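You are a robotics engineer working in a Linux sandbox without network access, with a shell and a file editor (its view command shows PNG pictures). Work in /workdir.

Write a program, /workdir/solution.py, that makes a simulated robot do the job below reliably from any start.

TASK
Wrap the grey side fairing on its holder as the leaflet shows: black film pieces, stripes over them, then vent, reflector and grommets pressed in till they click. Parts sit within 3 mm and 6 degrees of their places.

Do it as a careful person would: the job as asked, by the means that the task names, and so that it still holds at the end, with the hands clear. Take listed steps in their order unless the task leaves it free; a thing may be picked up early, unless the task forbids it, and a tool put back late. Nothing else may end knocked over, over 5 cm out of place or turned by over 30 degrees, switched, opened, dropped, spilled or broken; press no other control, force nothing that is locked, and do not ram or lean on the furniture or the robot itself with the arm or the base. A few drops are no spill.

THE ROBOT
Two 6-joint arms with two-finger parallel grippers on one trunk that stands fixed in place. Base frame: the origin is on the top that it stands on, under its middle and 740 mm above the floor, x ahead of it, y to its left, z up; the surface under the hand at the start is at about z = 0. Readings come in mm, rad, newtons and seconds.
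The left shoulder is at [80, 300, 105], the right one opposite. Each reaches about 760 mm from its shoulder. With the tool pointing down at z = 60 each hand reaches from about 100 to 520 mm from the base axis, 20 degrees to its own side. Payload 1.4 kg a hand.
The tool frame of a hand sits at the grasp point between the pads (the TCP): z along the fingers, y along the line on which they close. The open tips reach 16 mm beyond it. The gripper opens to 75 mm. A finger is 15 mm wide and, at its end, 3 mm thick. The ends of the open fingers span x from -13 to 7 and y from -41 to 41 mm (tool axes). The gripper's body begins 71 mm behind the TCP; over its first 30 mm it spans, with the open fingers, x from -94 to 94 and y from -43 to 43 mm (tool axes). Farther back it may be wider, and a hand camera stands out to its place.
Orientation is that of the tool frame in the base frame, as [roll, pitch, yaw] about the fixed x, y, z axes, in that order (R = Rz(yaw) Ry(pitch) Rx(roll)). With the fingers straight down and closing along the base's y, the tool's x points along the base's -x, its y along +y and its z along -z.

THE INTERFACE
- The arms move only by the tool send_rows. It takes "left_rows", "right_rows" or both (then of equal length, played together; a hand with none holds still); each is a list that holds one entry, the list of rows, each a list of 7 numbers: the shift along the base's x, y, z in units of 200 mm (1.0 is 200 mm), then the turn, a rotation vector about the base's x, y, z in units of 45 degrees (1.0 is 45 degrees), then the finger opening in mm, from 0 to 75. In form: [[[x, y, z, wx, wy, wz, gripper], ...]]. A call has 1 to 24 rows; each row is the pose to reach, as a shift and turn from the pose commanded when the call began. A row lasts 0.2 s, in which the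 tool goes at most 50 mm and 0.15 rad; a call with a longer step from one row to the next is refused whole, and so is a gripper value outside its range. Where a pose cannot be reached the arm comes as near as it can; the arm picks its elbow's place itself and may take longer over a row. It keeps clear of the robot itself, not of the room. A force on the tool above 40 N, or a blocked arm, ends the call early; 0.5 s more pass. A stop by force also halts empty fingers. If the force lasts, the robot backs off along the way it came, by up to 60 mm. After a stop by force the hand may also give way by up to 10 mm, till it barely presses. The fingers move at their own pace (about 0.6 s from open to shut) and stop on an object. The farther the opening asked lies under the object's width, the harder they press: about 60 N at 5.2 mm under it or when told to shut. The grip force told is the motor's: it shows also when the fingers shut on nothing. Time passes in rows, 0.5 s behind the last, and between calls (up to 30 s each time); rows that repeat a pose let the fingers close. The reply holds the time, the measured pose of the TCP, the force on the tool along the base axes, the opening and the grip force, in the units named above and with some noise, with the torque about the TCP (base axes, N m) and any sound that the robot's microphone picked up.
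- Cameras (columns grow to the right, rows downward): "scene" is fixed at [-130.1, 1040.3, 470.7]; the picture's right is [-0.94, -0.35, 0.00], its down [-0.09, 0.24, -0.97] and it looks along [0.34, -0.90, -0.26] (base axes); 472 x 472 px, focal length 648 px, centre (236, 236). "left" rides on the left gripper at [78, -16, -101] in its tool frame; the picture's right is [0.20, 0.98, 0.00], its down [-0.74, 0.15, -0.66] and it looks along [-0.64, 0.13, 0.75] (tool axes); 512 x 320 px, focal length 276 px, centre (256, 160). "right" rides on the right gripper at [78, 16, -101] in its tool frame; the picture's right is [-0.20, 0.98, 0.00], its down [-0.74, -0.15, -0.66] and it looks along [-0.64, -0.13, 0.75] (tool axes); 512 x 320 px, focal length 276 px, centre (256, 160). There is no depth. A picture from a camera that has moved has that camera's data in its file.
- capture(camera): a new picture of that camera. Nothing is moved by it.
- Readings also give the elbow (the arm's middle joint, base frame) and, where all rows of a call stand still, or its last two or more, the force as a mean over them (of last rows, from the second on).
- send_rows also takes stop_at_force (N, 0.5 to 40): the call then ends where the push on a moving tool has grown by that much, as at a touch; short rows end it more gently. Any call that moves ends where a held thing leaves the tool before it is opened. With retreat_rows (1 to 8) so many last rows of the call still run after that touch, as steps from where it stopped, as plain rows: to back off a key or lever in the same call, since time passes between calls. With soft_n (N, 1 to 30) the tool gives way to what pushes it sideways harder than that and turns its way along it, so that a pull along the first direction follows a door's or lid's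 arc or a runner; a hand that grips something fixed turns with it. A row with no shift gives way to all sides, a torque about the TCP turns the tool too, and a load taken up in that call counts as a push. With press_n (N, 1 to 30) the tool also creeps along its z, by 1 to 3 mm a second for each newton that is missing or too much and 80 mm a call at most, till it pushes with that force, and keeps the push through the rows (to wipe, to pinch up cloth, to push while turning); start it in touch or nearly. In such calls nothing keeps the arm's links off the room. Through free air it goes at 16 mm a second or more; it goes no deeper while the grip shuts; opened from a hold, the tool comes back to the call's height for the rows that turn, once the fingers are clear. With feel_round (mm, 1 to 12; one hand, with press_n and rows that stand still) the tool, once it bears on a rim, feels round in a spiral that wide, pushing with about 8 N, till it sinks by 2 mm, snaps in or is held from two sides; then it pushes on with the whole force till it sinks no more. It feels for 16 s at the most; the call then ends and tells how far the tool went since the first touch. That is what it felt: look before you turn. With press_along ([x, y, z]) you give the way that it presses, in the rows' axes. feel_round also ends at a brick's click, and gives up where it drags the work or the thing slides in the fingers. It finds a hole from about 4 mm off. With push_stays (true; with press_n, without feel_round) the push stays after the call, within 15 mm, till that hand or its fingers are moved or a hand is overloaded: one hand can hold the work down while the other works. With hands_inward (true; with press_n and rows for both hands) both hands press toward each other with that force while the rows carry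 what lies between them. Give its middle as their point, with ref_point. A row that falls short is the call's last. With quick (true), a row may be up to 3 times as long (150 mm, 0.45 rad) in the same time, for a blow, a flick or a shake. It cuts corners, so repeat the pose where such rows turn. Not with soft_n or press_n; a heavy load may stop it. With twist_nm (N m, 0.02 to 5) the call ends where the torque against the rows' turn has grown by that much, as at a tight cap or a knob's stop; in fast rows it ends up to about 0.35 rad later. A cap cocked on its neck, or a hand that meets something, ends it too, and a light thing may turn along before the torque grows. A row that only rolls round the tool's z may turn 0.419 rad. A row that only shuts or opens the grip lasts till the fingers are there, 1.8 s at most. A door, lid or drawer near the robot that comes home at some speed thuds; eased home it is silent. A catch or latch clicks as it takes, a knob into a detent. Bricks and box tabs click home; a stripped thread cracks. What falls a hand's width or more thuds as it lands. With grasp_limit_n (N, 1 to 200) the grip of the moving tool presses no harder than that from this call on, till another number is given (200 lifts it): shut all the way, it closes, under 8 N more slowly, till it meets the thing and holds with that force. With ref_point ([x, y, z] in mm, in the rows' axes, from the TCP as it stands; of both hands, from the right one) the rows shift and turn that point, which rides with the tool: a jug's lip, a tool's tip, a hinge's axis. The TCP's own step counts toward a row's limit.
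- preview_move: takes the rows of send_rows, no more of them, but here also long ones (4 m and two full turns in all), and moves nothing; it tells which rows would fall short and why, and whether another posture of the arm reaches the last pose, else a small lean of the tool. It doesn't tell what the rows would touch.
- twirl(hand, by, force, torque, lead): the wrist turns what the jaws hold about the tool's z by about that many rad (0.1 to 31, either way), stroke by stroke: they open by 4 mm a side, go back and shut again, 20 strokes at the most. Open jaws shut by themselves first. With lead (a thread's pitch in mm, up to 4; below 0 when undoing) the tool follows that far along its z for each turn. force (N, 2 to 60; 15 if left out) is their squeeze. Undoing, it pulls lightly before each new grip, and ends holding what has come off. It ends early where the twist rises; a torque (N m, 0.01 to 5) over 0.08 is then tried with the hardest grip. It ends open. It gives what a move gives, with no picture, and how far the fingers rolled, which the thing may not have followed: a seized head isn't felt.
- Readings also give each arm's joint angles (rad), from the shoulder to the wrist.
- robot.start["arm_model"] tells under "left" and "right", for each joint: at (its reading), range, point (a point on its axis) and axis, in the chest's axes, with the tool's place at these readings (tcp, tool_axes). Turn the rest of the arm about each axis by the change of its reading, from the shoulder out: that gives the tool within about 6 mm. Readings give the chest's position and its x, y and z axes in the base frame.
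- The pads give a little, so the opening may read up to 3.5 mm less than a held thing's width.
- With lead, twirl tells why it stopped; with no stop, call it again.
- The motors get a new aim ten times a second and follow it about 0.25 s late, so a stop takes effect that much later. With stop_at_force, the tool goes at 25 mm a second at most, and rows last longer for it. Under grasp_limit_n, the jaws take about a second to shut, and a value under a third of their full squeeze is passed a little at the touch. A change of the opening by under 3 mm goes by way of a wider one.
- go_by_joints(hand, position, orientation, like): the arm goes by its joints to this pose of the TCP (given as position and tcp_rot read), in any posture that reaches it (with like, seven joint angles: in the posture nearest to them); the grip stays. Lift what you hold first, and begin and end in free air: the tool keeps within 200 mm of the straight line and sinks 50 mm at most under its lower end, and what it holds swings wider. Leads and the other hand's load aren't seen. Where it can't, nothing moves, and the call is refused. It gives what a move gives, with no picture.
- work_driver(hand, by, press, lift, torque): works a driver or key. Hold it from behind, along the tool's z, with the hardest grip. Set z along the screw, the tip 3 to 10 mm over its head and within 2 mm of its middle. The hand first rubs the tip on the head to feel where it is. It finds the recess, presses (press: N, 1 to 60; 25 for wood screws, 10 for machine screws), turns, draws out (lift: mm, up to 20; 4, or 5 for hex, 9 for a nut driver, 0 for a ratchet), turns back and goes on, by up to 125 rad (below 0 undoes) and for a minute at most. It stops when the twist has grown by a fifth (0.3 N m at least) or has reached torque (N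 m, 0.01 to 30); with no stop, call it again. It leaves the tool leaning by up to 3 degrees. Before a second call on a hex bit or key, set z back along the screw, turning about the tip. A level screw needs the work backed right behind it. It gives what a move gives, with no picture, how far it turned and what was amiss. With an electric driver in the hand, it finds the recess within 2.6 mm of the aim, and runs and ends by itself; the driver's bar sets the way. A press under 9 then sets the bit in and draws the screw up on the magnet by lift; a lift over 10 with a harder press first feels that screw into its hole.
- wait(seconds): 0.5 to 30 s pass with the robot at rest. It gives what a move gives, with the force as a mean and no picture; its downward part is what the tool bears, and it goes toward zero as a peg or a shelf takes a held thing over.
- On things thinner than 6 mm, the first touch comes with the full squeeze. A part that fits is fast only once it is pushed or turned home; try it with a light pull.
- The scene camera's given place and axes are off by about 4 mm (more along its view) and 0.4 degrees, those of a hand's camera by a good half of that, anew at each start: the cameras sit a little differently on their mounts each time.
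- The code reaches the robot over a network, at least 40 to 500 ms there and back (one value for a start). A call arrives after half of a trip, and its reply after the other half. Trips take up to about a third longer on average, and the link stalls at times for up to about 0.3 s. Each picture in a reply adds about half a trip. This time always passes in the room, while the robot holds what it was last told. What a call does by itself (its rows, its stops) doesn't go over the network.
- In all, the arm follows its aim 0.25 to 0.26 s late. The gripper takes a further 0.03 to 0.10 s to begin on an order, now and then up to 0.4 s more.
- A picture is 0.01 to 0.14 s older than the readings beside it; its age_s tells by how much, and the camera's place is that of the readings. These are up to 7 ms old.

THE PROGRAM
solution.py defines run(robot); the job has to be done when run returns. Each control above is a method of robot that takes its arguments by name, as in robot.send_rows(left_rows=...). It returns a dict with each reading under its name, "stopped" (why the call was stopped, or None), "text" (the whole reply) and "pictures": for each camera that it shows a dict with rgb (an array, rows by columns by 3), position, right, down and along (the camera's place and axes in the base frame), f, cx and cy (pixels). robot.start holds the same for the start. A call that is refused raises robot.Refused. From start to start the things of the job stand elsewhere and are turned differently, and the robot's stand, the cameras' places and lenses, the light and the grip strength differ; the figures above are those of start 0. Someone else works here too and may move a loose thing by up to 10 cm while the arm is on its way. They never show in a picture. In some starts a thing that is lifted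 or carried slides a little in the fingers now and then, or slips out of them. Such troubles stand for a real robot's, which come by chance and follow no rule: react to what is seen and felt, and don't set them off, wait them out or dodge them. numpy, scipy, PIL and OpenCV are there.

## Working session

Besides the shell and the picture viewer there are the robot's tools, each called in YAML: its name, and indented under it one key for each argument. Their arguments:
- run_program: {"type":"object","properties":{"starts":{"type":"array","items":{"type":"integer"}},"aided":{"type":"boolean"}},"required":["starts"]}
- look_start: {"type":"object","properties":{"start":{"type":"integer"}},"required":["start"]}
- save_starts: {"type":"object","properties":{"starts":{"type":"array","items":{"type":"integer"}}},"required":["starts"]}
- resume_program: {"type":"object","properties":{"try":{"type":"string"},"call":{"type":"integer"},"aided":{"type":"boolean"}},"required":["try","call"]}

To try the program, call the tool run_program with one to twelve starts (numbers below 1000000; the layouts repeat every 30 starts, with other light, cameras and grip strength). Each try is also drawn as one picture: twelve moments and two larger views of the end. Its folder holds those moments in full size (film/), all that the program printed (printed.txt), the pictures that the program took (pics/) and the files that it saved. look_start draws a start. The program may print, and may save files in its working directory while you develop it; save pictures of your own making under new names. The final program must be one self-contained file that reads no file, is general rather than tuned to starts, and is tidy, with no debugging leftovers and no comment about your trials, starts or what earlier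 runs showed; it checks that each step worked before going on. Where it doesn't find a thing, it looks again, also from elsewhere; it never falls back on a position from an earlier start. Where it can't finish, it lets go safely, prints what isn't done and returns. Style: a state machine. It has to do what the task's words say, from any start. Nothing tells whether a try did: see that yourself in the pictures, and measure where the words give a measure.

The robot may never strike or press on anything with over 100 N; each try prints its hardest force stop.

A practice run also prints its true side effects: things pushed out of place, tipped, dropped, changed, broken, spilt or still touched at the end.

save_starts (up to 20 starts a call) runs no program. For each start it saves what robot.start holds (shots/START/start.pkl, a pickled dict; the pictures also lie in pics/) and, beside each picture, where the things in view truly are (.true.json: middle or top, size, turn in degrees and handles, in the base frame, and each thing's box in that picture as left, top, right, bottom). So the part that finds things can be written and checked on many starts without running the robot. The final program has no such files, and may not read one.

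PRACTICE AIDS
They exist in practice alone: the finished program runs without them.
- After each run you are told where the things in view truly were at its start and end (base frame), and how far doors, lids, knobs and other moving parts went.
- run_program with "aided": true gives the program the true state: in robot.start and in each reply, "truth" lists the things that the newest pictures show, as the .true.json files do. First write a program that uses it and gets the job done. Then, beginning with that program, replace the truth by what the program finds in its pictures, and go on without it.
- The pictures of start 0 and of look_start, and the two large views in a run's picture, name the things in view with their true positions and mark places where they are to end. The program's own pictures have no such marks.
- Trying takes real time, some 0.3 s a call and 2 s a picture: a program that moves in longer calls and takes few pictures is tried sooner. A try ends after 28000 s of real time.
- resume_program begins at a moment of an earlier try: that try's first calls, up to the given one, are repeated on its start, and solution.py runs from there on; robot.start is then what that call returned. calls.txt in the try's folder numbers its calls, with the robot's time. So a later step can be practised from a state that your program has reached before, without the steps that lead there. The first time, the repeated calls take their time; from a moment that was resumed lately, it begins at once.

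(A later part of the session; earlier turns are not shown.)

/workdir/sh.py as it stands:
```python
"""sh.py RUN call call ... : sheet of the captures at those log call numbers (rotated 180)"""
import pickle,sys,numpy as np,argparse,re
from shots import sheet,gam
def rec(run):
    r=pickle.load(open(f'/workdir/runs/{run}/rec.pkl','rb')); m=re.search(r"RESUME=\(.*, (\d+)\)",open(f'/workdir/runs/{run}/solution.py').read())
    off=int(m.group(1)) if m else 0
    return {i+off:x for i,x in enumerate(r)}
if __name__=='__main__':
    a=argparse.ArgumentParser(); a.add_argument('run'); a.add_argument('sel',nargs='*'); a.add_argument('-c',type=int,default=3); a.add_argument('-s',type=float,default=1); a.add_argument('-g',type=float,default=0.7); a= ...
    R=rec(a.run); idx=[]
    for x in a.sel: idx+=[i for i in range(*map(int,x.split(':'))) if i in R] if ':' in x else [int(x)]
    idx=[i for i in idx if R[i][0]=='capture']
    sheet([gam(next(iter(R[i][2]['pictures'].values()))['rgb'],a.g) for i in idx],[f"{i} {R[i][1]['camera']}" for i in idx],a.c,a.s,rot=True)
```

```bash
cd /workdir && cat src/h_film.py
```

```text
# ------------------------------------------------------------------------------ sticking films

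PITCHES, ROLLS = grid(deg(np.arange(10, 71, 5)), deg([0, -12, 12, -24, 24]))
SKEWS = deg(np.arange(-60, 61, 5))
BEFORE_TAB = shift(-24 * Z)
# As the fingers shut they draw back, so that the lower one lifts the tab's end on an arc of this radius.
SCOOP = 29
# A film is peeled at one of these angles to its liner.
PEEL_ANGLES = deg([70, 90])
ROCKING = deg([7, -7, 9, -9, 12, -12, 14, -14])
# The stations of the holding hand.
PINCHING, STARTED, PEELED, RAISED, HANGING, TRAILING, RESTING, LYING = range(8)
# The tab's heights at the last four, as shares of the way from resting to hanging free or to lying flat.
SHARES = (1, 0.5, 0, -1)
# A broad film creeps back this far as it is let go.
CREEP = 0.7
CLINGING_SLOPE = deg(2.5)
# A film is pressed down with so many newtons, at spots this far apart.
PRESS, SPACING = 6, 12


def pinch_poses(side, skew, pitches, rolls):
    """The tool on a tab, in the film's axes: its pads slope down toward the film by the pitch."""
    return turn(Y, pitches) @ turn(X, rolls) @ turn(Z, skew) @ frame(np.zeros(3), side * Y, X)


def pinch_opening(pitch):
    return 2 * SCOOP * np.sin(np.minimum(pitch + deg(15), deg(72)))


def scooping(side, skew, opening):
    """From the pinch to where the tool is when the fingers are that far open, in the tool's frame."""
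    beyond = SCOOP - np.sqrt(SCOOP ** 2 - (opening / 2) ** 2) + 0.05 * opening
    return shift(np.multiply.outer(beyond, vec(-side * np.sin(skew), 0, np.cos(skew))))


def cheapest_chain(costs, changes):
    """Picks a column in each row of costs; changes[k, i, j] is the price of going on from column i to j."""
    total, choices = costs[0], []
    for row, change in zip(costs[1:], changes):
        options = total[:, None] + change
        choices.append(options.argmin(0))
        total = options.min(0) + row
    chain = [total.argmin()]
    for choice in reversed(choices):
        chain.append(choice[chain[-1]])
    return total.min(), chain[::-1]


class FilmWork:
    """The states that take one film from its liner to the fairing. Each returns the next state.

    One arm holds the film's tab. The other, the helper, watches it land and pins it down.
    """

    def __init__(self, cell, film):
        self.cell, self.film, self.name = cell, film, film.name
        self.holder = cell.arms[film.hand]
        self.helper = self.holder.other
        self.angle = self.side = self.skew = self.pitches = self.rolls = None
        self.offset, self.share, self.looks = np.zeros(3), 1, 0
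        self.fairing = self.shape = self.waiting = None
        self.on_liner = film.on_liner

    def begin(self):
        return self.approach

    def recovery(self, state):
        """The state to go on with after trouble in that state."""
        return {self.pinch: self.find_again, self.peel: self.find_again,
                self.land: self.lift, self.steer: self.lift}.get(state, state)

    def give_up(self, state):
        """Lays a film that hangs from the hand back on its liner, and lets go."""
        arm = self.holder
        if state in (self.carry, self.land, self.steer, self.lift):
            tools = self.tools()
            self.bring(tools[RAISED])
            arm.glide(*tools[RAISED::-1], pace=10)
        arm.set_grip(AJAR)
        arm.glide(arm.tool @ BEFORE_TAB, pace=6)

    @property
    def target(self):
        return self.cell.fairing @ self.film.target

    @property
    def lying(self):
        """The film's pose on the fairing, as last seen."""
        x, y, heading = self.shape[:3]
        return self.film.target @ shift([x, y, 0]) @ turn(Z, heading)

    # Planning.

    def natural(self, pitch, share):
        """The shape that the film should have at that height. Its far end trails in from beyond its place."""
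        film = self.film
        height = np.interp(share, (-1, 0, 1), film.heights(pitch))
        ahead = (4 + 0.08 * film.free) * max(share, 0) + CREEP * film.broad
        return np.r_[ahead, 0, 0, 0, film.droop(pitch, height)]

    def stations(self, angle, pitches):
        """The hold on the film at each station, for each pitch."""
        film = self.film
        tab = self.cell.blocks[film.hand] @ self.on_liner @ shift(film.hold)
        pinch = tab @ shift(film.hinge * ((1 - np.cos(pitches))[..., None] * X + np.sin(pitches)[..., None] * Z))
        slope = vec(1 - np.cos(angle), 0, np.sin(angle))
        peel = [tab @ shift(way) for way in (34 * slope, (film.free + 12) * slope, (film.free + 12) * slope + 16 * Z)]
        lay = [self.target @ shift([film.bent(self.natural(pitch, share), film.hold) + 16 * Z * (share == 1)
                                    for pitch in pitches]) for share in SHARES]
        return np.array(np.broadcast_arrays(pinch, *peel, *lay))

    def drawn_back(self, tools, pitches):
        """Where the holder may go when it has let go: back along the tab, straight or aslant."""
        return np.array([shift(apply(turn(Y, pitches), aside * Y - 22 * X) @ self.target[:3, :3].T) @ tools
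                         for aside in (0, -12, 12)])

    def plan(self):
        """Chooses how the tab is pinched, and how the fingers lean at each station."""
        arm = self.holder
        liking = abs(PITCHES - deg(37)) / deg([10, 100, 100, 100, 60, 40, 20, 20])[:, None]
        liking[PINCHING] += np.where(PITCHES < deg(24), np.inf, np.maximum(PITCHES - deg(45), 0) / deg(2))
        liking += (ROLLS / deg(12)) ** 2 * vec(2, 1.5, 0.7, 0.2, 0.7, 1e9, 1e9, 1e9)[:, None]
        change = 2 * (PITCHES[:, None] - PITCHES) ** 2 + 2 * (ROLLS[:, None] - ROLLS) ** 2
        stations = {angle: self.stations(angle, PITCHES) for angle in PEEL_ANGLES}
        best = (1e9, None)
        for price, angle, skew, side in sorted(((skew / deg(25)) ** 2 + 6 * (angle != PEEL_ANGLES[0]), angle, skew, side)
                                               for angle in PEEL_ANGLES for skew in SKEWS for side in (1, -1)):
            if price > best[0]:
                break
            tools = stations[angle] @ pinch_poses(side, skew, PITCHES, ROLLS)
            costs = liking + arm.strain(tools.reshape(-1, 4, 4), SHUT).reshape(liking.shape)
            for away in (scooping(side, skew, pinch_opening(PITCHES)), BEFORE_TAB):
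                costs[PINCHING] += arm.strain(tools[PINCHING] @ away, pinch_opening(deg(35)))
            costs[LYING] += np.min([arm.strain(away, AJAR) for away in self.drawn_back(tools[LYING], PITCHES)], 0)
            for rock in ROCKING[2:4] if self.film.broad else ():
                rocked = stations[angle][PINCHING] @ shift(10 * Z) @ pinch_poses(side, skew, PITCHES, ROLLS + rock)
                costs[PINCHING] += np.minimum(arm.strain(rocked, SHUT), 8) / 2
            cost, chain = cheapest_chain(costs, change * vec(1, 1, 1, 1, 1, 3, 30)[:, None, None])
            if cost + price < best[0]:
                best = cost + price, (angle, side, skew, PITCHES[chain], ROLLS[chain])
        if best[1] is None:
            raise Trouble(f'the {arm.hand} arm cannot bring the {self.name} to its place')
        self.angle, self.side, self.skew, self.pitches, self.rolls = best[1]

    def tools(self):
        holds = self.stations(self.angle, self.pitches).diagonal().transpose(2, 0, 1)
        return holds @ pinch_poses(self.side, self.skew, self.pitches, self.rolls)

    def attitude(self, share):
        return [np.interp(share, SHARES[::-1], angles[:RAISED:-1]) for angles in (self.pitches, self.rolls)]

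    def expected(self, share):
        return self.natural(self.attitude(share)[0], share)

    def over_facet(self, share, up=0):
        """The holder's tool pose at that height over the facet, with all that has been corrected."""
        hold = self.film.bent(self.expected(share), self.film.hold)
        return self.target @ shift(hold + self.offset + up * Z) @ pinch_poses(self.side, self.skew, *self.attitude(share))

    # Taking the film.

    def see_block(self, spread):
        """Brings the block's pose up to date with the holder's camera; tells whether it was found."""
        arm, cell = self.holder, self.cell
        fit = fit_block(arm.snap(), cell.blocks[arm.hand], cell.films_on(arm.hand), spread)
        if fit is not None:
            cell.set_block(arm.hand, fit.pose)
        return fit is not None

    def approach(self):
        """Brings the open fingers before the tab, and makes sure where it is."""
        self.cell.park(self.helper)
        for _ in range(3):
            self.plan()
            self.holder.travel(self.tools()[PINCHING] @ BEFORE_TAB, pinch_opening(self.pitches[PINCHING]), rest=2)
            if self.see_block(2 * NEARLY_KNOWN):
                return self.pinch
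            self.cell.find_block(self.holder)
        raise Trouble(f'the {self.name} is not to be seen on its liner')

    def pinch(self):
        arm = self.holder
        arm.glide(self.tools()[PINCHING] @ shift(-20 * Z), self.tools()[PINCHING], pace=8, rest=2)
        self.see_block(NEARLY_KNOWN)
        pinch = self.tools()[PINCHING]
        way = pinch @ scooping(self.side, self.skew, np.linspace(arm.grip, 4, 11))
        arm.glide(way[0], pace=5, rest=2)
        arm.play(arm.solve(way[1:]), 4, gradually=True)
        arm.settle(pinch, 1.2, 2)
        arm.set_grip(SHUT)
        return self.peel

    def rock_loose(self, tool):
        """Rocks the tab from side to side under a light pull, for a harder one would tip the block."""
        arm, pads = self.holder, pinch_poses(self.side, self.skew, 0, 0)
        for angle in ROCKING:
            rocked = tool @ inv(pads) @ turn(X, angle) @ pads
            if np.isfinite(arm.strain(rocked[None], SHUT)[0]):
                arm.follow(arm.solve(rocked[None]), pace=10, rest=1, in_air=False)
                if norm(arm.lag()) < 3:
                    return True
        return False

    def peel(self):
        """Lifts the plate behind the tab straight up first, for pushed along itself it would jam."""
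        arm, tools = self.holder, self.tools()
        upward = shift(self.cell.blocks[arm.hand][:3, :3] @ vec(4, 0, 11))
        lifted = upward @ tools[PINCHING]
        way = np.vstack([line_through([tools[PINCHING], lifted]), between(lifted, tools[STARTED], np.arange(1, 11) / 10),
                         line_through(tools[STARTED:RAISED + 1])])
        rocked = False
        for part in np.split(way, [3, 4, 5, 6, 8, 10, 13, 16]):
            arm.follow(arm.solve(part), pace=6 if len(part) <= 3 else 10, in_air=False)
            if norm(arm.lag()) > 5.5 and np.isfinite(arm.strain(part[-1:], SHUT)[0]):
                rocked = True
                if not self.rock_loose(part[-1]) and norm(arm.lag()) > 16:
                    arm.glide(tools[PINCHING], pace=4, in_air=False)
                    self.let_go(tools[PINCHING] @ BEFORE_TAB)
                    raise Trouble(f'the {self.name} does not come off its liner')
        if rocked:
            self.straighten()
        view = arm.snap().without(apply(arm.tool, self.hanging(self.film.plates())), 5)
        points = apply(self.on_liner, self.film.spots(4, 3))
        points = apply(self.cell.blocks[arm.hand], points[points[:, 0] > LINER[0, 0] + 3])
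        points = points[view.shows(points)]
        if len(points) > 5 and (whiteness(*view.colours(view.project(points))) > 0).mean() < 0.45:
            raise Trouble(f'the {self.name} is still on its liner')
        return self.carry

    def straighten(self):
        """Rocking leaves a broad film bent at the fingertips till they ease. A long one would swing round."""
        if self.film.broad:
            self.holder.set_grip(3)
            self.holder.set_grip(SHUT)

    def find_again(self):
        """Sees how the film lies on its liner after it was missed or lost."""
        view, block = self.cell.find_block(self.holder)
        edges = Edges.polygon(self.film.outline, self.film.kind, 3)
        x, y, heading = grid([0, -12, 12], [0, -12, 12], deg([0, -12, 12]))
        fit = max((Fit([view], lambda v, pose: edges, guess, (8, 8, 0.01, 1e-4, 1e-4, 0.15), (10, 7, 5, 3, 2))
                   for guess in block @ self.on_liner @ shift(np.c_[x, y, 0 * x]) @ turn(Z, heading)),
                  key=lambda fit: fit.found)
        if fit.share < 0.55:
            raise Trouble(f'the {self.name} is not on its liner')
        self.on_liner = inv(block) @ fit.pose
        return self.approach

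    def hanging(self, points):
        """Where points of the film are, in the tool's frame, when it hangs from the raised hand."""
        film, pitch = self.film, self.pitches[RAISED]
        shape = np.r_[0, 0, 0, 0, film.droop(pitch)]
        return apply(inv(pinch_poses(self.side, self.skew, pitch, self.rolls[RAISED])),
                     film.bent(shape, points) - film.bent(shape, film.hold))

    def bring(self, tool):
        with self.holder.carrying(self.hanging(np.outer(self.film.joints[1:], X)), 8):
            self.holder.travel(tool, pace=25, rest=4)

    def carry(self):
        arm = self.holder
        self.bring(self.over_facet(1, 16))
        self.cell.sight_fairing(arm, self.bare(arm.snap(), self.expected(1), 16))
        return self.land

    # Putting it in its place.

    def bare(self, view, shape, up=0):
        """The view without what the film covers when it has that shape."""
        return view.without(apply(self.target, self.film.bent(shape, self.film.plates()) + up * Z), 6)

    def measure(self, view, expected):
        """Sees which shape the film has on the fairing; tells whether it was found."""
        film, cell = self.film, self.cell
        fit = fit_fairing(self.bare(view, expected), self.fairing, cell.done, 2 * NEARLY_KNOWN, (7, 5, 3, 2, 2))
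        if fit is not None:
            self.fairing = fit.pose
        elif self.fairing is cell.fairing:
            return False
        shape = fit_film(view, film, self.fairing @ film.target, expected)
        if shape is not None:
            self.shape = shape
        return shape is not None

    def watch(self, *shapes):
        """Finds a place from where the helper sees the film in these shapes; tells whether it has the first."""
        film, target = self.film, self.target
        outline = Edges.polygon(film.outline, film.kind, 10).points
        points = np.vstack([apply(target, film.bent(shape, outline[outline[:, 0] > film.held + 6]) + 2 * Z)
                            for shape in shapes])
        for aside in (0.15 * X, 0.6 * X, -0.3 * X, 0.15 * X - 0.5 * target[:3, 0]):
            view = self.helper.look_at(points, 200, aside - 0.45 * target[:3, 0] - target[:3, 2])
            self.fairing = self.cell.fairing
            if view is not None and self.measure(view, shapes[0]):
                return True
        return False

    def land(self):
        """Trails the film's far end onto the fairing."""
        self.share, self.looks, self.shape = 0.35, 0, None
        way = [self.over_facet(1, 16), *map(self.over_facet, (1, 0.9, 0.75, 0.55, self.share))]
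        self.holder.claim = list(self.holder.solve(np.array([way[0], self.over_facet(0), self.over_facet(-1)])))
        self.holder.glide(*way, pace=8, rest=2, in_air=False)
        return self.steer

    def lift(self):
        """Lifts the film off the fairing, to land it anew."""
        self.holder.glide(*map(self.over_facet, (0.55, 0.75, 0.9, 1)), self.over_facet(1, 16), pace=8, rest=2)
        self.straighten()
        return self.land

    def tab_astray(self, expected):
        return self.film.bent(self.shape, self.film.hold) - self.film.bent(expected, self.film.hold)

    def steer(self):
        """Slides the film's far end about until the helper sees that the film will lie in its place."""
        expected = self.expected(self.share)
        if not (self.shape is not None and self.measure(self.helper.snap(), expected)
                or self.watch(expected, self.expected(-1))):
            raise Trouble(f'the {self.name} is not to be seen on the fairing')
        astray, heading = self.shape[:2] - expected[:2], self.shape[2]
        if self.share == 0 and max(norm(astray), abs(heading) / deg(1.8)) < 0.7 + 0.07 * self.looks:
            return self.lower
        self.looks += 1
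        if self.looks > 30:
            raise Trouble(f'the {self.name} will not go to its place')
        self.offset[:2] -= astray * (1 if norm(astray) > 4 or self.share else 0.6)
        self.offset[2] = np.clip(self.offset[2] - 0.5 * self.tab_astray(expected)[2], -4, 4)
        if abs(heading) > deg(0.9):
            self.turn_hand(-heading, expected)
        if norm(astray) < 4 and abs(heading) < deg(3 + 0.1 * self.looks):
            self.share = 0
        # Coming from above each time takes up the joints' play in the way that the last descent will.
        _, resting, hanging = self.film.heights(self.pitches[RESTING])
        above = self.over_facet(min(self.share + 7 / (hanging - resting), 0.7))
        self.holder.glide(above, self.over_facet(self.share), pace=5, rest=2, in_air=False)
        return self.steer

    def lower(self):
        """Lets the film down step by step. Its far end is steered till it clings; then the tab follows it."""
        lying, resting, _ = self.film.heights(self.pitches[RESTING])
        drop = 4.5 if self.shape[-1] > CLINGING_SLOPE else 22
        shares = np.linspace(self.share, max(self.share - drop / (resting - lying), -1), 4)[1:]
        self.share, expected = shares[-1], self.expected(shares[-1])
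        self.holder.glide(*map(self.over_facet, shares), pace=5, rest=2, in_air=False)
        if not self.measure(self.helper.snap(), expected):
            self.shape = np.r_[self.shape[:3], expected[3:]]
        if self.share == -1:
            return self.pin
        self.offset -= self.tab_astray(np.r_[self.shape[:3], expected[3:]]) * (0.4, 0.4, 0.5)
        if self.shape[-1] > CLINGING_SLOPE:
            self.offset[:2] -= 0.8 * (self.shape[:2] - expected[:2])
        self.offset[2] = np.clip(self.offset[2], -4, 4)
        return self.lower

    def turn_hand(self, angle, shape):
        """Turns the film about its middle, as far as the holder can follow, if need be at another pitch."""
        skew, offset, pitches, pitch = self.skew, self.offset, self.pitches, shape[4]
        ahead, down = self.film.line(shape[4:])[-1]
        for part, tilt in itertools.product((0.7, 0.35, 0), deg([0, 5, -5, 10, -10])):
            self.skew, self.pitches = skew + part * angle / np.cos(pitch), np.clip(pitches + tilt, *PITCHES[[0, -1]])
            self.offset = offset - part * angle * (ahead + down * np.tan(pitch) - self.film.length / 2) * Y
            tools = np.array([self.over_facet(share) for share in (0.35, 0, -1)])
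            if part == 0 or np.isfinite(self.holder.strain(tools, SHUT, ('fairing',))).all():
                break

    # Sticking it down.

    def fingertips_on(self, arm, spots):
        """Free tool poses that set the shut fingertips on these spots of the film, or None."""
        lying = self.cell.fairing @ self.lying
        return arm.fingertips_on(apply(lying, spots), lying[:3, 2])

    def dab(self, arm, tools):
        """Presses the film down at each of the tool poses, and stays pressing at the last."""
        normal = self.target[:3, 2]
        arm.travel(hovering(tools[0], normal), SHUT)
        arm.glide(shift(9 * normal) @ tools[0], pace=8, rest=1)
        arm.settle(shift(8 * normal) @ tools[0], 1.3, 3)
        pecks = arm.pecks(tools, normal, PRESS)
        for _ in range(len(pecks) + 2):
            some, last = pecks[:3], len(pecks) <= 3
            if arm.play(some.reshape(-1, 6)[:-2 if last else None], in_air=False):
                if last and -arm.lag() @ normal > 3:
                    return
                pecks = pecks[-1:] if last else pecks[3:]
        raise Trouble(f'the {self.name} was not pressed down')

    def lift_off(self, arm, tool):
        normal = self.target[:3, 2]
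        arm.glide(tool, shift(6 * normal) @ tool, hovering(tool, normal), pace=10, rest=1)

    def pin_poses(self):
        """The helper's poses for pressing down as much of the film's far end as it reaches, or None."""
        film = self.film
        xs = film.length / 2 - np.arange(9, max(0.3 * film.free, 19), 9)
        spots = np.c_[xs, [np.mean(film.span(x)) for x in xs], 0 * xs]
        reached = (self.fingertips_on(self.helper, spots[:count]) for count in range(len(xs), 0, -1))
        return next((tools for tools in reached if tools is not None), None)

    def pin(self):
        """The helper presses the film's far end down, and stays there while the holder lets go."""
        holder = self.holder
        aways = self.drawn_back(self.over_facet(-1), self.pitches[LYING])
        away = aways[holder.strain(aways, AJAR).argmin()]
        holder.claim = [holder.solve(away)]
        tools = self.pin_poses()
        if tools is None:
            raise Trouble(f'the {self.helper.hand} arm cannot reach the {self.name}')
        self.dab(self.helper, tools)
        self.let_go(away)
        holder.claim = []
        self.lift_off(self.helper, tools[-1])
        self.waiting = [self.film.spots(SPACING, 4.5)[::-1]]
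        return self.smooth

    def let_go(self, away):
        self.holder.set_grip(AJAR)
        self.holder.glide(away, pace=6, in_air=False)

    def smooth(self):
        """Presses the film down, from its far end to its tab, as much of it as one arm reaches."""
        spots = self.waiting[0]
        for arm in (self.helper, self.holder):
            self.cell.park(arm.other)
            tools = self.fingertips_on(arm, spots)
            if tools is not None:
                self.dab(arm, tools)
                self.lift_off(arm, tools[-1])
                del self.waiting[0]
                return self.smooth if self.waiting else self.check
        if len(spots) < 2:
            raise Trouble(f'neither arm can press the {self.name} down')
        self.waiting[:1] = np.array_split(spots, 2)
        return self.smooth

    def check(self):
        self.cell.park(self.holder)
        if not self.watch(0 * self.shape):
            self.cell.faults.append(f'the {self.name} was laid, but could not be checked')
        elif norm(self.shape[:2]) > TOLERANCE or abs(self.shape[2]) > TURN_TOLERANCE:
            self.cell.faults.append(f'the {self.name} lies {norm(self.shape[:2]):.1f} mm and '
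                                    f'{np.degrees(abs(self.shape[2])):.0f} degrees off its place')
        self.cell.done[self.name] = self.lying
        return None
```

```bash
cd /workdir && cat lg.sh; grep -n "short" runs/063_start1029/log.txt | head -60 | cut -c1-200; echo; grep -n "short" runs/063_start1047/log.txt | head -60 | cut -c1-200
```

```text
#!/bin/bash
# lg.sh RUN from-call [pattern to drop]
awk -v a=${2:-0} '/^\[[0-9]+\]/{n=substr($1,2)+0} n>=a' runs/$1/log.txt | grep -v -E "${3:- fit }|^  File|^    |STATE (next|begin)|^$|cpu" | cut -c1-${W:-170}
166:[293] STATE begin short film t 654.2
167:[293] STATE approach short film t 654.2
168:[293] plan short film pitch [35. 35. 35. 35. 40. 45. 45. 50.] roll [0. 0. 0. 0. 0. 0. 0. 0.] skew -20 side -1 angle 70
171:[295] STATE pinch short film t 666.0
174:[302] STATE peel short film t 675.4
177:[316] STATE carry short film t 690.1
179:[318] STATE land short film t 695.1
192:[331] PRINT Trouble: the short film is not to be seen on the fairing
193:[331] STATE lift short film t 714.6
194:[334] STATE land short film t 719.0
219:[359] STATE pin short film t 748.0
222:[368] STATE smooth short film t 759.6
224:[384] STATE check short film t 823.5
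1019:[748] PRINT Amiss: the short film was laid, but could not be checked

145:[263] STATE begin short film t 612.6
146:[263] STATE approach short film t 612.6
147:[263] plan short film pitch [35. 35. 35. 35. 35. 40. 40. 40.] roll [0. 0. 0. 0. 0. 0. 0. 0.] skew -15 side 1 angle 70
150:[266] STATE pinch short film t 628.4
153:[273] STATE peel short film t 639.2
156:[289] STATE carry short film t 661.0
158:[291] STATE land short film t 666.1
169:[302] STATE pin short film t 682.0
172:[313] STATE smooth short film t 698.5
174:[329] STATE check short film t 769.2
176:[331] FINAL short film x y deg [-3.24  0.11  2.25] corner 4.9 col [ 0.1  0.1  0.2 -0.   0.   0.1 -0.   0.   0.1]
1046:[781] PRINT Amiss: the short film lies 3.2 mm and 2 degrees off its place
```

```bash
cd /workdir && cat mx.py; cat hook.py | head -120
```

```text
"""mx.py [-c cols] [-s scale] [-z x,y,w,h] run:call ... -> v/m.png"""
import sys,argparse,numpy as np
from sh import rec
from shots import sheet,gam
a=argparse.ArgumentParser(); a.add_argument('sel',nargs='*'); a.add_argument('-c',type=int,default=3); a.add_argument('-s',type=float,default=1); a.add_argument('-g',type=float,default=0.6); a.add_argument('-z',default=None); a=a.parse_args()
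ims,names=[],[]; C={}
for s in a.sel:
    run,calls=s.split(':'); R=C.setdefault(run,None) or rec(run); C[run]=R
    for c in calls.split(','):
        for i in (range(int(c.split('-')[0]),int(c.split('-')[1])+1) if '-' in c else [int(c)]):
            if i in R and R[i][0]=='capture':
                im=gam(next(iter(R[i][2]['pictures'].values()))['rgb'],a.g)[::-1,::-1]
                if a.z: x,y,w,h=map(int,a.z.split(',')); im=im[y:y+h,x:x+w]
                ims.append(np.ascontiguousarray(im)); names.append(f'{run.split("start")[-1]}:{i}')
sheet(ims,names,a.c,a.s)
# ---- dev hook (not in the final program)
import pickle as _pk, sys as _sys, time as _time, traceback as _tb, types as _ty, io as _io
np.set_printoptions(precision=2,suppress=True,linewidth=200)
_REC=[]; _LOG=open('log.txt','w',buffering=1); _N=[0]; _CK={}
def log(*a): _LOG.write(' '.join(map(str,(f'[{_N[0]}]',*a)))+'\n')
_T0=_time.time(); LIMITS=[30,600]
class _Timeout(BaseException): pass
class _Robot:
    def __init__(s,r): s.r=r; s.start=r.start; s.Refused=r.Refused; _REC.append(('start',{},r.start))
    def __getattr__(s,name):
        def call(**k):
            if _time.time()-_T0>LIMITS[0]*60 or _N[0]-(RESUME[1] if RESUME else 0)>LIMITS[1]: raise _Timeout()
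            o=getattr(s.r,name)(**k); _REC.append((name,k,o)); _N[0]+=1
            if name!='capture':
                extra=[l for l in o['text'].split('\n') if l and not l.startswith(('stops so far','t:','left_','right_','chest','left joints','right joints'))]
                if extra and name!='preview_move': log('  !',name,[a for a in k if 'rows' in a],' | '.join(extra)[:300])
            return o
        return call
class _P(_pk.Pickler):
    def persistent_id(s,o):
        if isinstance(o,type) and o.__name__=='Refused': return ('refused',)
        if isinstance(o,_Robot): return 'robot'
        if isinstance(o,Film): return ('film',FILMS.index(o))
        if isinstance(o,type) and globals().get(o.__name__) is o and o is not Rotation: return ('class',o.__name__)
        if isinstance(o,Part): return ('part',PARTS.index(o))
def _dump(o): b=_io.BytesIO(); _P(b).dump(o); return b.getvalue()
def _load(b,robot):
    class U(_pk.Unpickler):
        def persistent_load(s,p): return robot if p=='robot' else robot.Refused if p[0]=='refused' else FILMS[p[1]] if p[0]=='film' else PARTS[p[1]] if p[0]=='part' else globals()[p[1]]
    return U(_io.BytesIO(b)).load()
def dev(main):
    def run(robot):
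        t=_time.process_time()
        try: main(_Robot(robot))
        except _Timeout: log('WATCHDOG'); print('DEV WATCHDOG')
        except Exception: log(_tb.format_exc()); print('DEV CRASH')
        finally: log('cpu',_time.process_time()-t); _pk.dump(_REC,open('rec.pkl','wb')); _pk.dump(_CK,open('ck.pkl','wb'))
    return run
def watch(owner,name,say):
    f=getattr(owner,name) if not isinstance(owner,dict) else owner[name]
    def g(*a,**k):
        r=f(*a,**k); say(r,*a,**k); return r
    g.__name__=name
    if isinstance(owner,dict): owner[name]=g
    else: setattr(owner,name,g)
def _st(T): return step_of(T)*[1,1,1,57.3,57.3,57.3]
_fit0=Fit.__init__
def _fit(s,views,e,pose,spread,reaches):
    _fit0(s,views,e,pose,spread,reaches); log('   fit',_sys._getframe(1).f_code.co_name,f'{s.found}/{s.seen}',_st(inv(pose)@s.pose))
Fit.__init__=_fit
def print(*a,_p=print): log('PRINT',*a); _p(*a)
def make_job(robot):
    if not RESUME: return Job(robot)
    ck=_pk.load(open(f'/workdir/runs/{RESUME[0]}/ck.pkl','rb')); _N[0]=RESUME[1]
    return _load(ck[RESUME[1]],robot)
def drive(job,stop=lambda name,piece: False):
    _JOB[:]=[job]
    while job.state!=job.end:
        name,piece=job.state.__name__,getattr(job.state.__self__,'name','')
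        _CK[_N[0]]=_dump(job)
        if name not in ('steer','lower'): log('STATE',name,piece,'t',job.cell.arms['left'].reply['t'])
        if stop(name,piece): break
        if _time.time()-_T0>LIMITS[0]*60: raise _Timeout()
        job.step()
watch(FilmWork,'plan',lambda r,s: log('plan',s.name,'pitch',np.degrees(s.pitches).round(),'roll',np.sign(s.rolls),'skew %.0f'%np.degrees(s.skew),'side',s.side,'angle %.0f'%np.degrees(s.angle)))
def _meas(r,s,v,ex):
    if not r: log('measure FAILED'); return
    f=s.film; h=f.hold; tip=vec(f.length/2,0,0); ta=f.bent(s.shape,tip)-f.bent(ex,tip); tb=f.bent(s.shape,h)-f.bent(ex,h)
    if not ex[4:].any(): log('FINAL',s.name,'x y deg',s.shape[:3]*(1,1,57.3),'corner %.1f'%norm(f.bent(s.shape,f.outline)-f.outline).max(),'col',np.percentile(v.colours(v.project(apply(s.fairing@f.target,f.bent(s.shape,f.spots(5,3))))),(10,50,90),axis=1).T.ravel().round(1)); return
    log('meas S%.2f r%d'%(s.share,s.looks),'tip %5.1f %5.1f'%tuple(ta[:2]),'tab %5.1f %5.1f %5.1f'%tuple(tb),'hd %4.1f'%np.degrees(s.shape[2]),'sl %2.0f'%np.degrees(s.shape[-1]),'off',s.offset.round(1),'skew %.0f'%np.degrees(s.skew),'F' if s.fairing is not s.cell.fairing else '-')
watch(FilmWork,'measure',_meas)
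def _blk(s,spread,f=FilmWork.see_block):
    a=s.tools()[PINCHING]; r=f(s,spread); b=s.tools()[PINCHING]; B=s.cell.blocks[s.holder.hand][:3,:3]
    log('see_block',r,'moved',(place(b)-place(a))@B,'tool off',(place(s.holder.tool)-place(b))@B); return r
FilmWork.see_block=_blk
watch(FilmWork,'dab',lambda r,s,a,tools: log('dab',a.hand,len(tools),'off',(place(a.tool)-place(tools[-1]))@(s.cell.fairing@s.lying)[:3,:3],'lean %.0f'%np.degrees(np.arccos(-tools[0][:3,2]@(s.cell.fairing@s.lying)[:3,2])),'force',a.force))
_LAG=[]
watch(Arm,'lag',lambda r,s: _LAG.append(int(round(norm(r)))) if _sys._getframe(2).f_code.co_name=='peel' else None)
watch(FilmWork,'peel',lambda r,s: (log('lags',_LAG),_LAG.clear()))
def variant():
    import os,re
    log('cwd',os.getcwd()); m=re.search(r'start(\d+)',os.getcwd())
    if m and not RESUME: return int(m.group(1))//30
    for k in range(100):
        try: os.mkdir(f'/workdir/cnt/{k}'); return k
        except FileExistsError: pass
def half_survey(c,hand):
    for arm in c.arms.values():
        up = shift(75 * Z) @ arm.tool; outward = unit(np.cross(Z, place(up) - shoulder(arm.hand)))
        arm.glide(frame(place(up), up[:3, 0], apply(turn(outward, deg(-20)), -Z)))
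    arm=c.arms[hand]; c.park(arm.other); c.calibrate(arm); c.find_block(arm); del c.bench.solids['unknown']
watch(Search,'examine',lambda r,s,part,p: log('examine',part.name,p.round(),None if r[0] is None else (r[0].name,place(r[1]).round(1),'tilt %.0f'%np.degrees(np.arccos(np.clip(r[1][2,2],-1,1))))))
watch(Search,'scan',lambda r,s,a,b: log('scan unseen',s.unseen.sum(),[(x[1].name[0],*x[0][:2].round().astype(int).tolist(),round(float(x[2]),1)) for x in s.blobs]))
watch(PartWork,'plan',lambda r,s: log('plan',s.name,s.arm.hand,s.hole,'cost %.1f lean %.0f roll %.0f op %.0f'%(s.pick.cost,np.degrees(s.pick.lean),np.degrees(s.pick.roll),s.pick.opening),'pick z',s.taking[:3,2],'x',s.taking[:3,0],'place z',(s.goal@s.grasp)[:3,2],'x',(s.goal@s.grasp)[:3,0],place(s.goal).round()))
watch(PartWork,'in_hand',lambda r,s,v: log('in_hand',r,'tips',place(s.grasp).round(1),'turn',np.degrees(rotvec(s.grasp@inv(s.pick.grasp))).round(),'opening',s.arm.opening))
watch(PartWork,'touch',lambda r,s: log('touch tips',place(s.grasp).round(1),'at',place(s.held_pose()).round(1),'goal',place(inv(s.seat)@inv(s.cell.fairing)@s.goal).round(1)))
watch(globals(),'locate_part',lambda r,v,p,g,*a: log('locate',None if r[0] is None else ((place(r[0])-place(g))@v.tool[:3,:3]).round(1),r[1],'BLIND' if r[0] is g else ''))
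_JOB=[]
def _pushlog(r,s,f,*a,**k):
    w=_JOB[0].queue[0]
    if f.any(): log('push',f[2],'force',s.force,'part-goal',place(inv(w.goal)@s.tool@inv(w.grasp)),'op',s.opening,s.heard)
watch(Arm,'push',_pushlog)
watch(PartWork,'move_part',lambda r,s,p: log('probe',place(p[-1])[:2],'->',r,'turn',np.degrees(rotvec(s.held_pose())),'F',s.arm.force,s.arm.heard))
watch(FilmWork,'rock_loose',lambda r,s,t: log('rock_loose',r,'lag %.1f'%norm(s.holder.lag())))
def _letgo(s,away,f=FilmWork.let_go):
    s.holder.snap(); f(s,away); log('let_go lag',s.holder.lag()@s.target[:3,:3],'helper',s.helper.lag()@s.target[:3,:3]); s.holder.snap()
FilmWork.let_go=_letgo
def _peel(s,f=FilmWork.peel):
    r=f(s); return r
def _pinch(s,f=FilmWork.pinch):
    r=f(s); s.holder.snap(); return r
_pinch.__name__='pinch'; FilmWork.pinch=_pinch
```

```bash
cd /workdir && sed -n 166,232p runs/063_start1029/log.txt | cut -c1-200; echo; sed -n 145,178p runs/063_start1047/log.txt | cut -c1-200; python3 mx.py -c 3 -s 1 063_start1029:293-362
```

```text
[293] STATE begin short film t 654.2
[293] STATE approach short film t 654.2
[293] plan short film pitch [35. 35. 35. 35. 40. 45. 45. 50.] roll [0. 0. 0. 0. 0. 0. 0. 0.] skew -20 side -1 angle 70
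[295]    fit fit_block 109/109 [-3.2   2.21 -0.72  0.43 -0.1  -0.82]
[295] see_block True moved [-3.2   2.95 -0.81] tool off [-16.62   5.45  14.32]
[295] STATE pinch short film t 666.0
[297]    fit fit_block 107/107 [ 0.51 -1.6  -0.19 -0.01  0.07 -0.16]
[297] see_block True moved [ 0.65 -1.32 -0.07] tool off [-1.02  0.41 -0.06]
[302] STATE peel short film t 675.4
[305] rock_loose True lag 0.6
[316] lags [8, 1, 1, 1, 1, 2, 0, 2, 2]
[316] STATE carry short film t 690.1
[318]    fit fit_fairing 33/79 [ 8.51  3.7   4.67  1.6  -1.11 -2.04]
[318] STATE land short film t 695.1
[321]    fit fit_fairing 104/129 [-0.58 -0.56 -0.47  0.63 -0.2   0.09]
[321] meas S0.35 r0 tip -11.3  -7.3 tab -10.7  -5.7  -0.1 hd -2.1 sl 23 off [0. 0. 0.] skew -20 F
[323]    fit fit_fairing 107/133 [-0.18 -0.06 -0.25 -0.04  0.25 -0.11]
[323] measure FAILED
[325]    fit fit_fairing 132/155 [-0.12 -0.12 -1.18  0.58 -0.06 -0.08]
[325] measure FAILED
[327]    fit fit_fairing 96/126 [-0.12 -0.13 -0.74  0.59 -0.02 -0.07]
[327] measure FAILED
[329]    fit fit_fairing 111/111 [-1.4  -1.11  0.06 -0.38 -0.09  0.34]
[329] measure FAILED
[331]    fit fit_fairing 105/142 [-0.06 -1.04 -0.28  0.49 -0.15 -0.06]
[331] measure FAILED
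[331] PRINT Trouble: the short film is not to be seen on the fairing
[331] STATE lift short film t 714.6
[334] STATE land short film t 719.0
[337]    fit fit_fairing 122/145 [ 0.16  0.16 -0.79  0.77 -0.28 -0.18]
[337] meas S0.35 r0 tip  -0.2  -1.6 tab   1.5   1.3   0.3 hd -4.7 sl 24 off [11.3  5.2  0. ] skew -18 F
[339]    fit fit_fairing 123/144 [-0.02  0.13  0.05  0.1  -0.07  0.03]
[339] meas S0.35 r1 tip   2.0   2.8 tab   2.3   2.4   0.4 hd -0.2 sl 24 off [11.4  2.1 -0.1] skew -13 F
[341]    fit fit_fairing 122/146 [-0.04 -0.06 -0.03 -0.03  0.04 -0.  ]
[341] measure FAILED
[343]    fit fit_fairing 105/132 [-1.62  0.3  -0.61  0.5   0.02  0.16]
[343] meas S0.00 r2 tip   2.5   0.6 tab   1.9  -1.3   0.3 hd  2.4 sl 12 off [ 9.4 -0.8 -0.3] skew -13 F
[345]    fit fit_fairing 107/132 [ 0.04  0.1   0.14  0.13 -0.07  0.03]
[345] meas S0.00 r3 tip   1.8   1.2 tab   0.8  -1.7  -0.6 hd  3.3 sl  9 off [ 7.9  0.6 -0.5] skew -16 F
[347]    fit fit_fairing 106/132 [ 0.   -0.06 -0.1  -0.07  0.03 -0.04]
[347] meas S0.00 r4 tip   0.9   0.0 tab   1.2   0.5  -0.7 hd -1.2 sl  9 off [ 6.8  2.3 -0.2] skew -19 F
[349]    fit fit_fairing 105/132 [-0.    0.07 -0.04  0.02  0.01 -0.02]
[349] meas S0.00 r5 tip   1.1  -0.3 tab   1.8   0.9  -0.5 hd -2.2 sl  9 off [6.3 1.4 0.1] skew -18 F
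[351]    fit fit_fairing 106/132 [ 0.04 -0.01  0.17  0.07 -0.13  0.02]
[351] meas S0.00 r6 tip   1.3  -0.2 tab   1.7   0.3  -0.4 hd -1.5 sl  9 off [5.6 0.  0.4] skew -16 F
[353]    fit fit_fairing 105/132 [-0.02  0.01  0.01 -0.01  0.03 -0.02]
[353] meas S0.00 r7 tip   1.6  -0.1 tab   1.9   0.3  -0.5 hd -1.2 sl  9 off [ 4.8 -1.   0.6] skew -14 F
[355]    fit fit_fairing 106/132 [ 0.01 -0.04  0.02  0.04  0.05 -0.03]
[355] meas S0.00 r8 tip   1.1   0.2 tab   1.2   0.1  -0.8 hd -0.7 sl  8 off [ 3.8 -1.7  0.8] skew -13 F
[357]    fit fit_fairing 107/134 [-0.05  0.02 -0.22 -0.06  0.13 -0.03]
[357] measure FAILED
[359]    fit fit_fairing 108/134 [ 0.04 -0.07  0.    0.01 -0.01 -0.03]
[359] measure FAILED
[359] STATE pin short film t 748.0
[363] dab left 2 off [ 2.86 -1.06 -1.94] lean 30 force [ 0.3 -1.   5.8]
[366] let_go lag [-0.52  0.68  0.51] helper [  9.47   1.7  -20.15]
[368] STATE smooth short film t 759.6
[383] dab left 33 off [ 4.4   0.76 -2.59] lean 15 force [-0.8 -1.6  4.9]
[384] STATE check short film t 823.5
[386]    fit fit_fairing 105/136 [-0.96 -0.01 -0.37  0.7  -0.2   0.02]
[386] measure FAILED
[388]    fit fit_fairing 139/171 [-0.06  0.68 -0.16  0.66 -0.42 -0.32]
[388] measure FAILED
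[391]    fit fit_fairing 101/125 [ 0.52  0.24  0.74  0.21  0.33 -0.12]
[391] measure FAILED
[393]    fit fit_fairing 32/48 [-1.27  1.39  1.69  1.   -0.61  0.99]
[393] measure FAILED

[263] STATE begin short film t 612.6
[263] STATE approach short film t 612.6
[263] plan short film pitch [35. 35. 35. 35. 35. 40. 40. 40.] roll [0. 0. 0. 0. 0. 0. 0. 0.] skew -15 side 1 angle 70
[266]    fit fit_block 127/127 [-0.08 -1.25 -1.04  0.38  0.16 -0.76]
[266] see_block True moved [ 0.3  -0.49 -0.69] tool off [-18.84   5.32  15.73]
[266] STATE pinch short film t 628.4
[268]    fit fit_block 123/123 [-0.18 -0.04  0.12 -0.03  0.01  0.04]
[268] see_block True moved [-0.17 -0.07  0.13] tool off [ 0.1   1.16 -0.67]
[273] STATE peel short film t 639.2
[278] rock_loose True lag 1.8
[289] lags [11, 0, 0, 0, 1, 1, 1, 1, 1]
[289] STATE carry short film t 661.0
[291]    fit fit_fairing 117/162 [ 1.08 -0.76 -0.89 -0.25 -0.22 -0.43]
[291] STATE land short film t 666.1
[294]    fit fit_fairing 120/134 [ 0.72 -1.29  0.39 -0.19  0.04  0.09]
[294] meas S0.35 r0 tip  -1.4   4.9 tab  -2.5   2.6  -0.7 hd  2.9 sl 22 off [0. 0. 0.] skew -15 F
[296]    fit fit_fairing 121/134 [ 0.13  0.1   0.03  0.09 -0.09 -0.03]
[296] meas S0.00 r1 tip  -0.6  -0.4 tab  -0.9  -0.8  -0.8 hd  0.2 sl 10 off [ 1.3 -2.2  0.4] skew -18 F
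[298]    fit fit_fairing 122/134 [ 0.08  0.07 -0.06  0.1  -0.24 -0.1 ]
[298] meas S0.00 r2 tip  -0.3   0.3 tab  -0.7  -0.1  -1.1 hd  0.3 sl 10 off [ 1.7 -1.9  0.7] skew -18 F
[300]    fit fit_fairing 121/134 [-0.14 -0.05  0.17 -0.12  0.19  0.12]
[300] meas S-0.67 r2 tip  -1.3  -0.4 tab  -1.5  -0.2  -1.3 hd -0.3 sl  2 off [ 1.7 -1.9  0.7] skew -18 F
[302]    fit fit_fairing 124/134 [-0.09 -0.   -0.04 -0.04  0.2   0.02]
[302] meas S-1.00 r2 tip  -1.4   0.1 tab  -1.4   0.4  -0.6 hd -0.3 sl  1 off [ 1.8 -1.9  1.4] skew -18 F
[302] STATE pin short film t 682.0
[308] dab left 2 off [ 4.98 -0.57 -2.45] lean 30 force [ 0.2 -2.7  6.4]
[311] let_go lag [ 0.69 -0.76  1.77] helper [ 11.27   4.05 -29.73]
[313] STATE smooth short film t 698.5
[328] dab left 33 off [ 3.18  0.59 -3.04] lean 30 force [ 2.5 -3.7  6.3]
[329] STATE check short film t 769.2
[331]    fit fit_fairing 128/148 [-0.88 -0.31  0.14  0.99 -0.09  0.12]
[331] FINAL short film x y deg [-3.24  0.11  2.25] corner 4.9 col [ 0.1  0.1  0.2 -0.   0.   0.1 -0.   0.   0.1]
[331] STATE next_work  t 771.6
[331] STATE begin red stripe t 771.6
```

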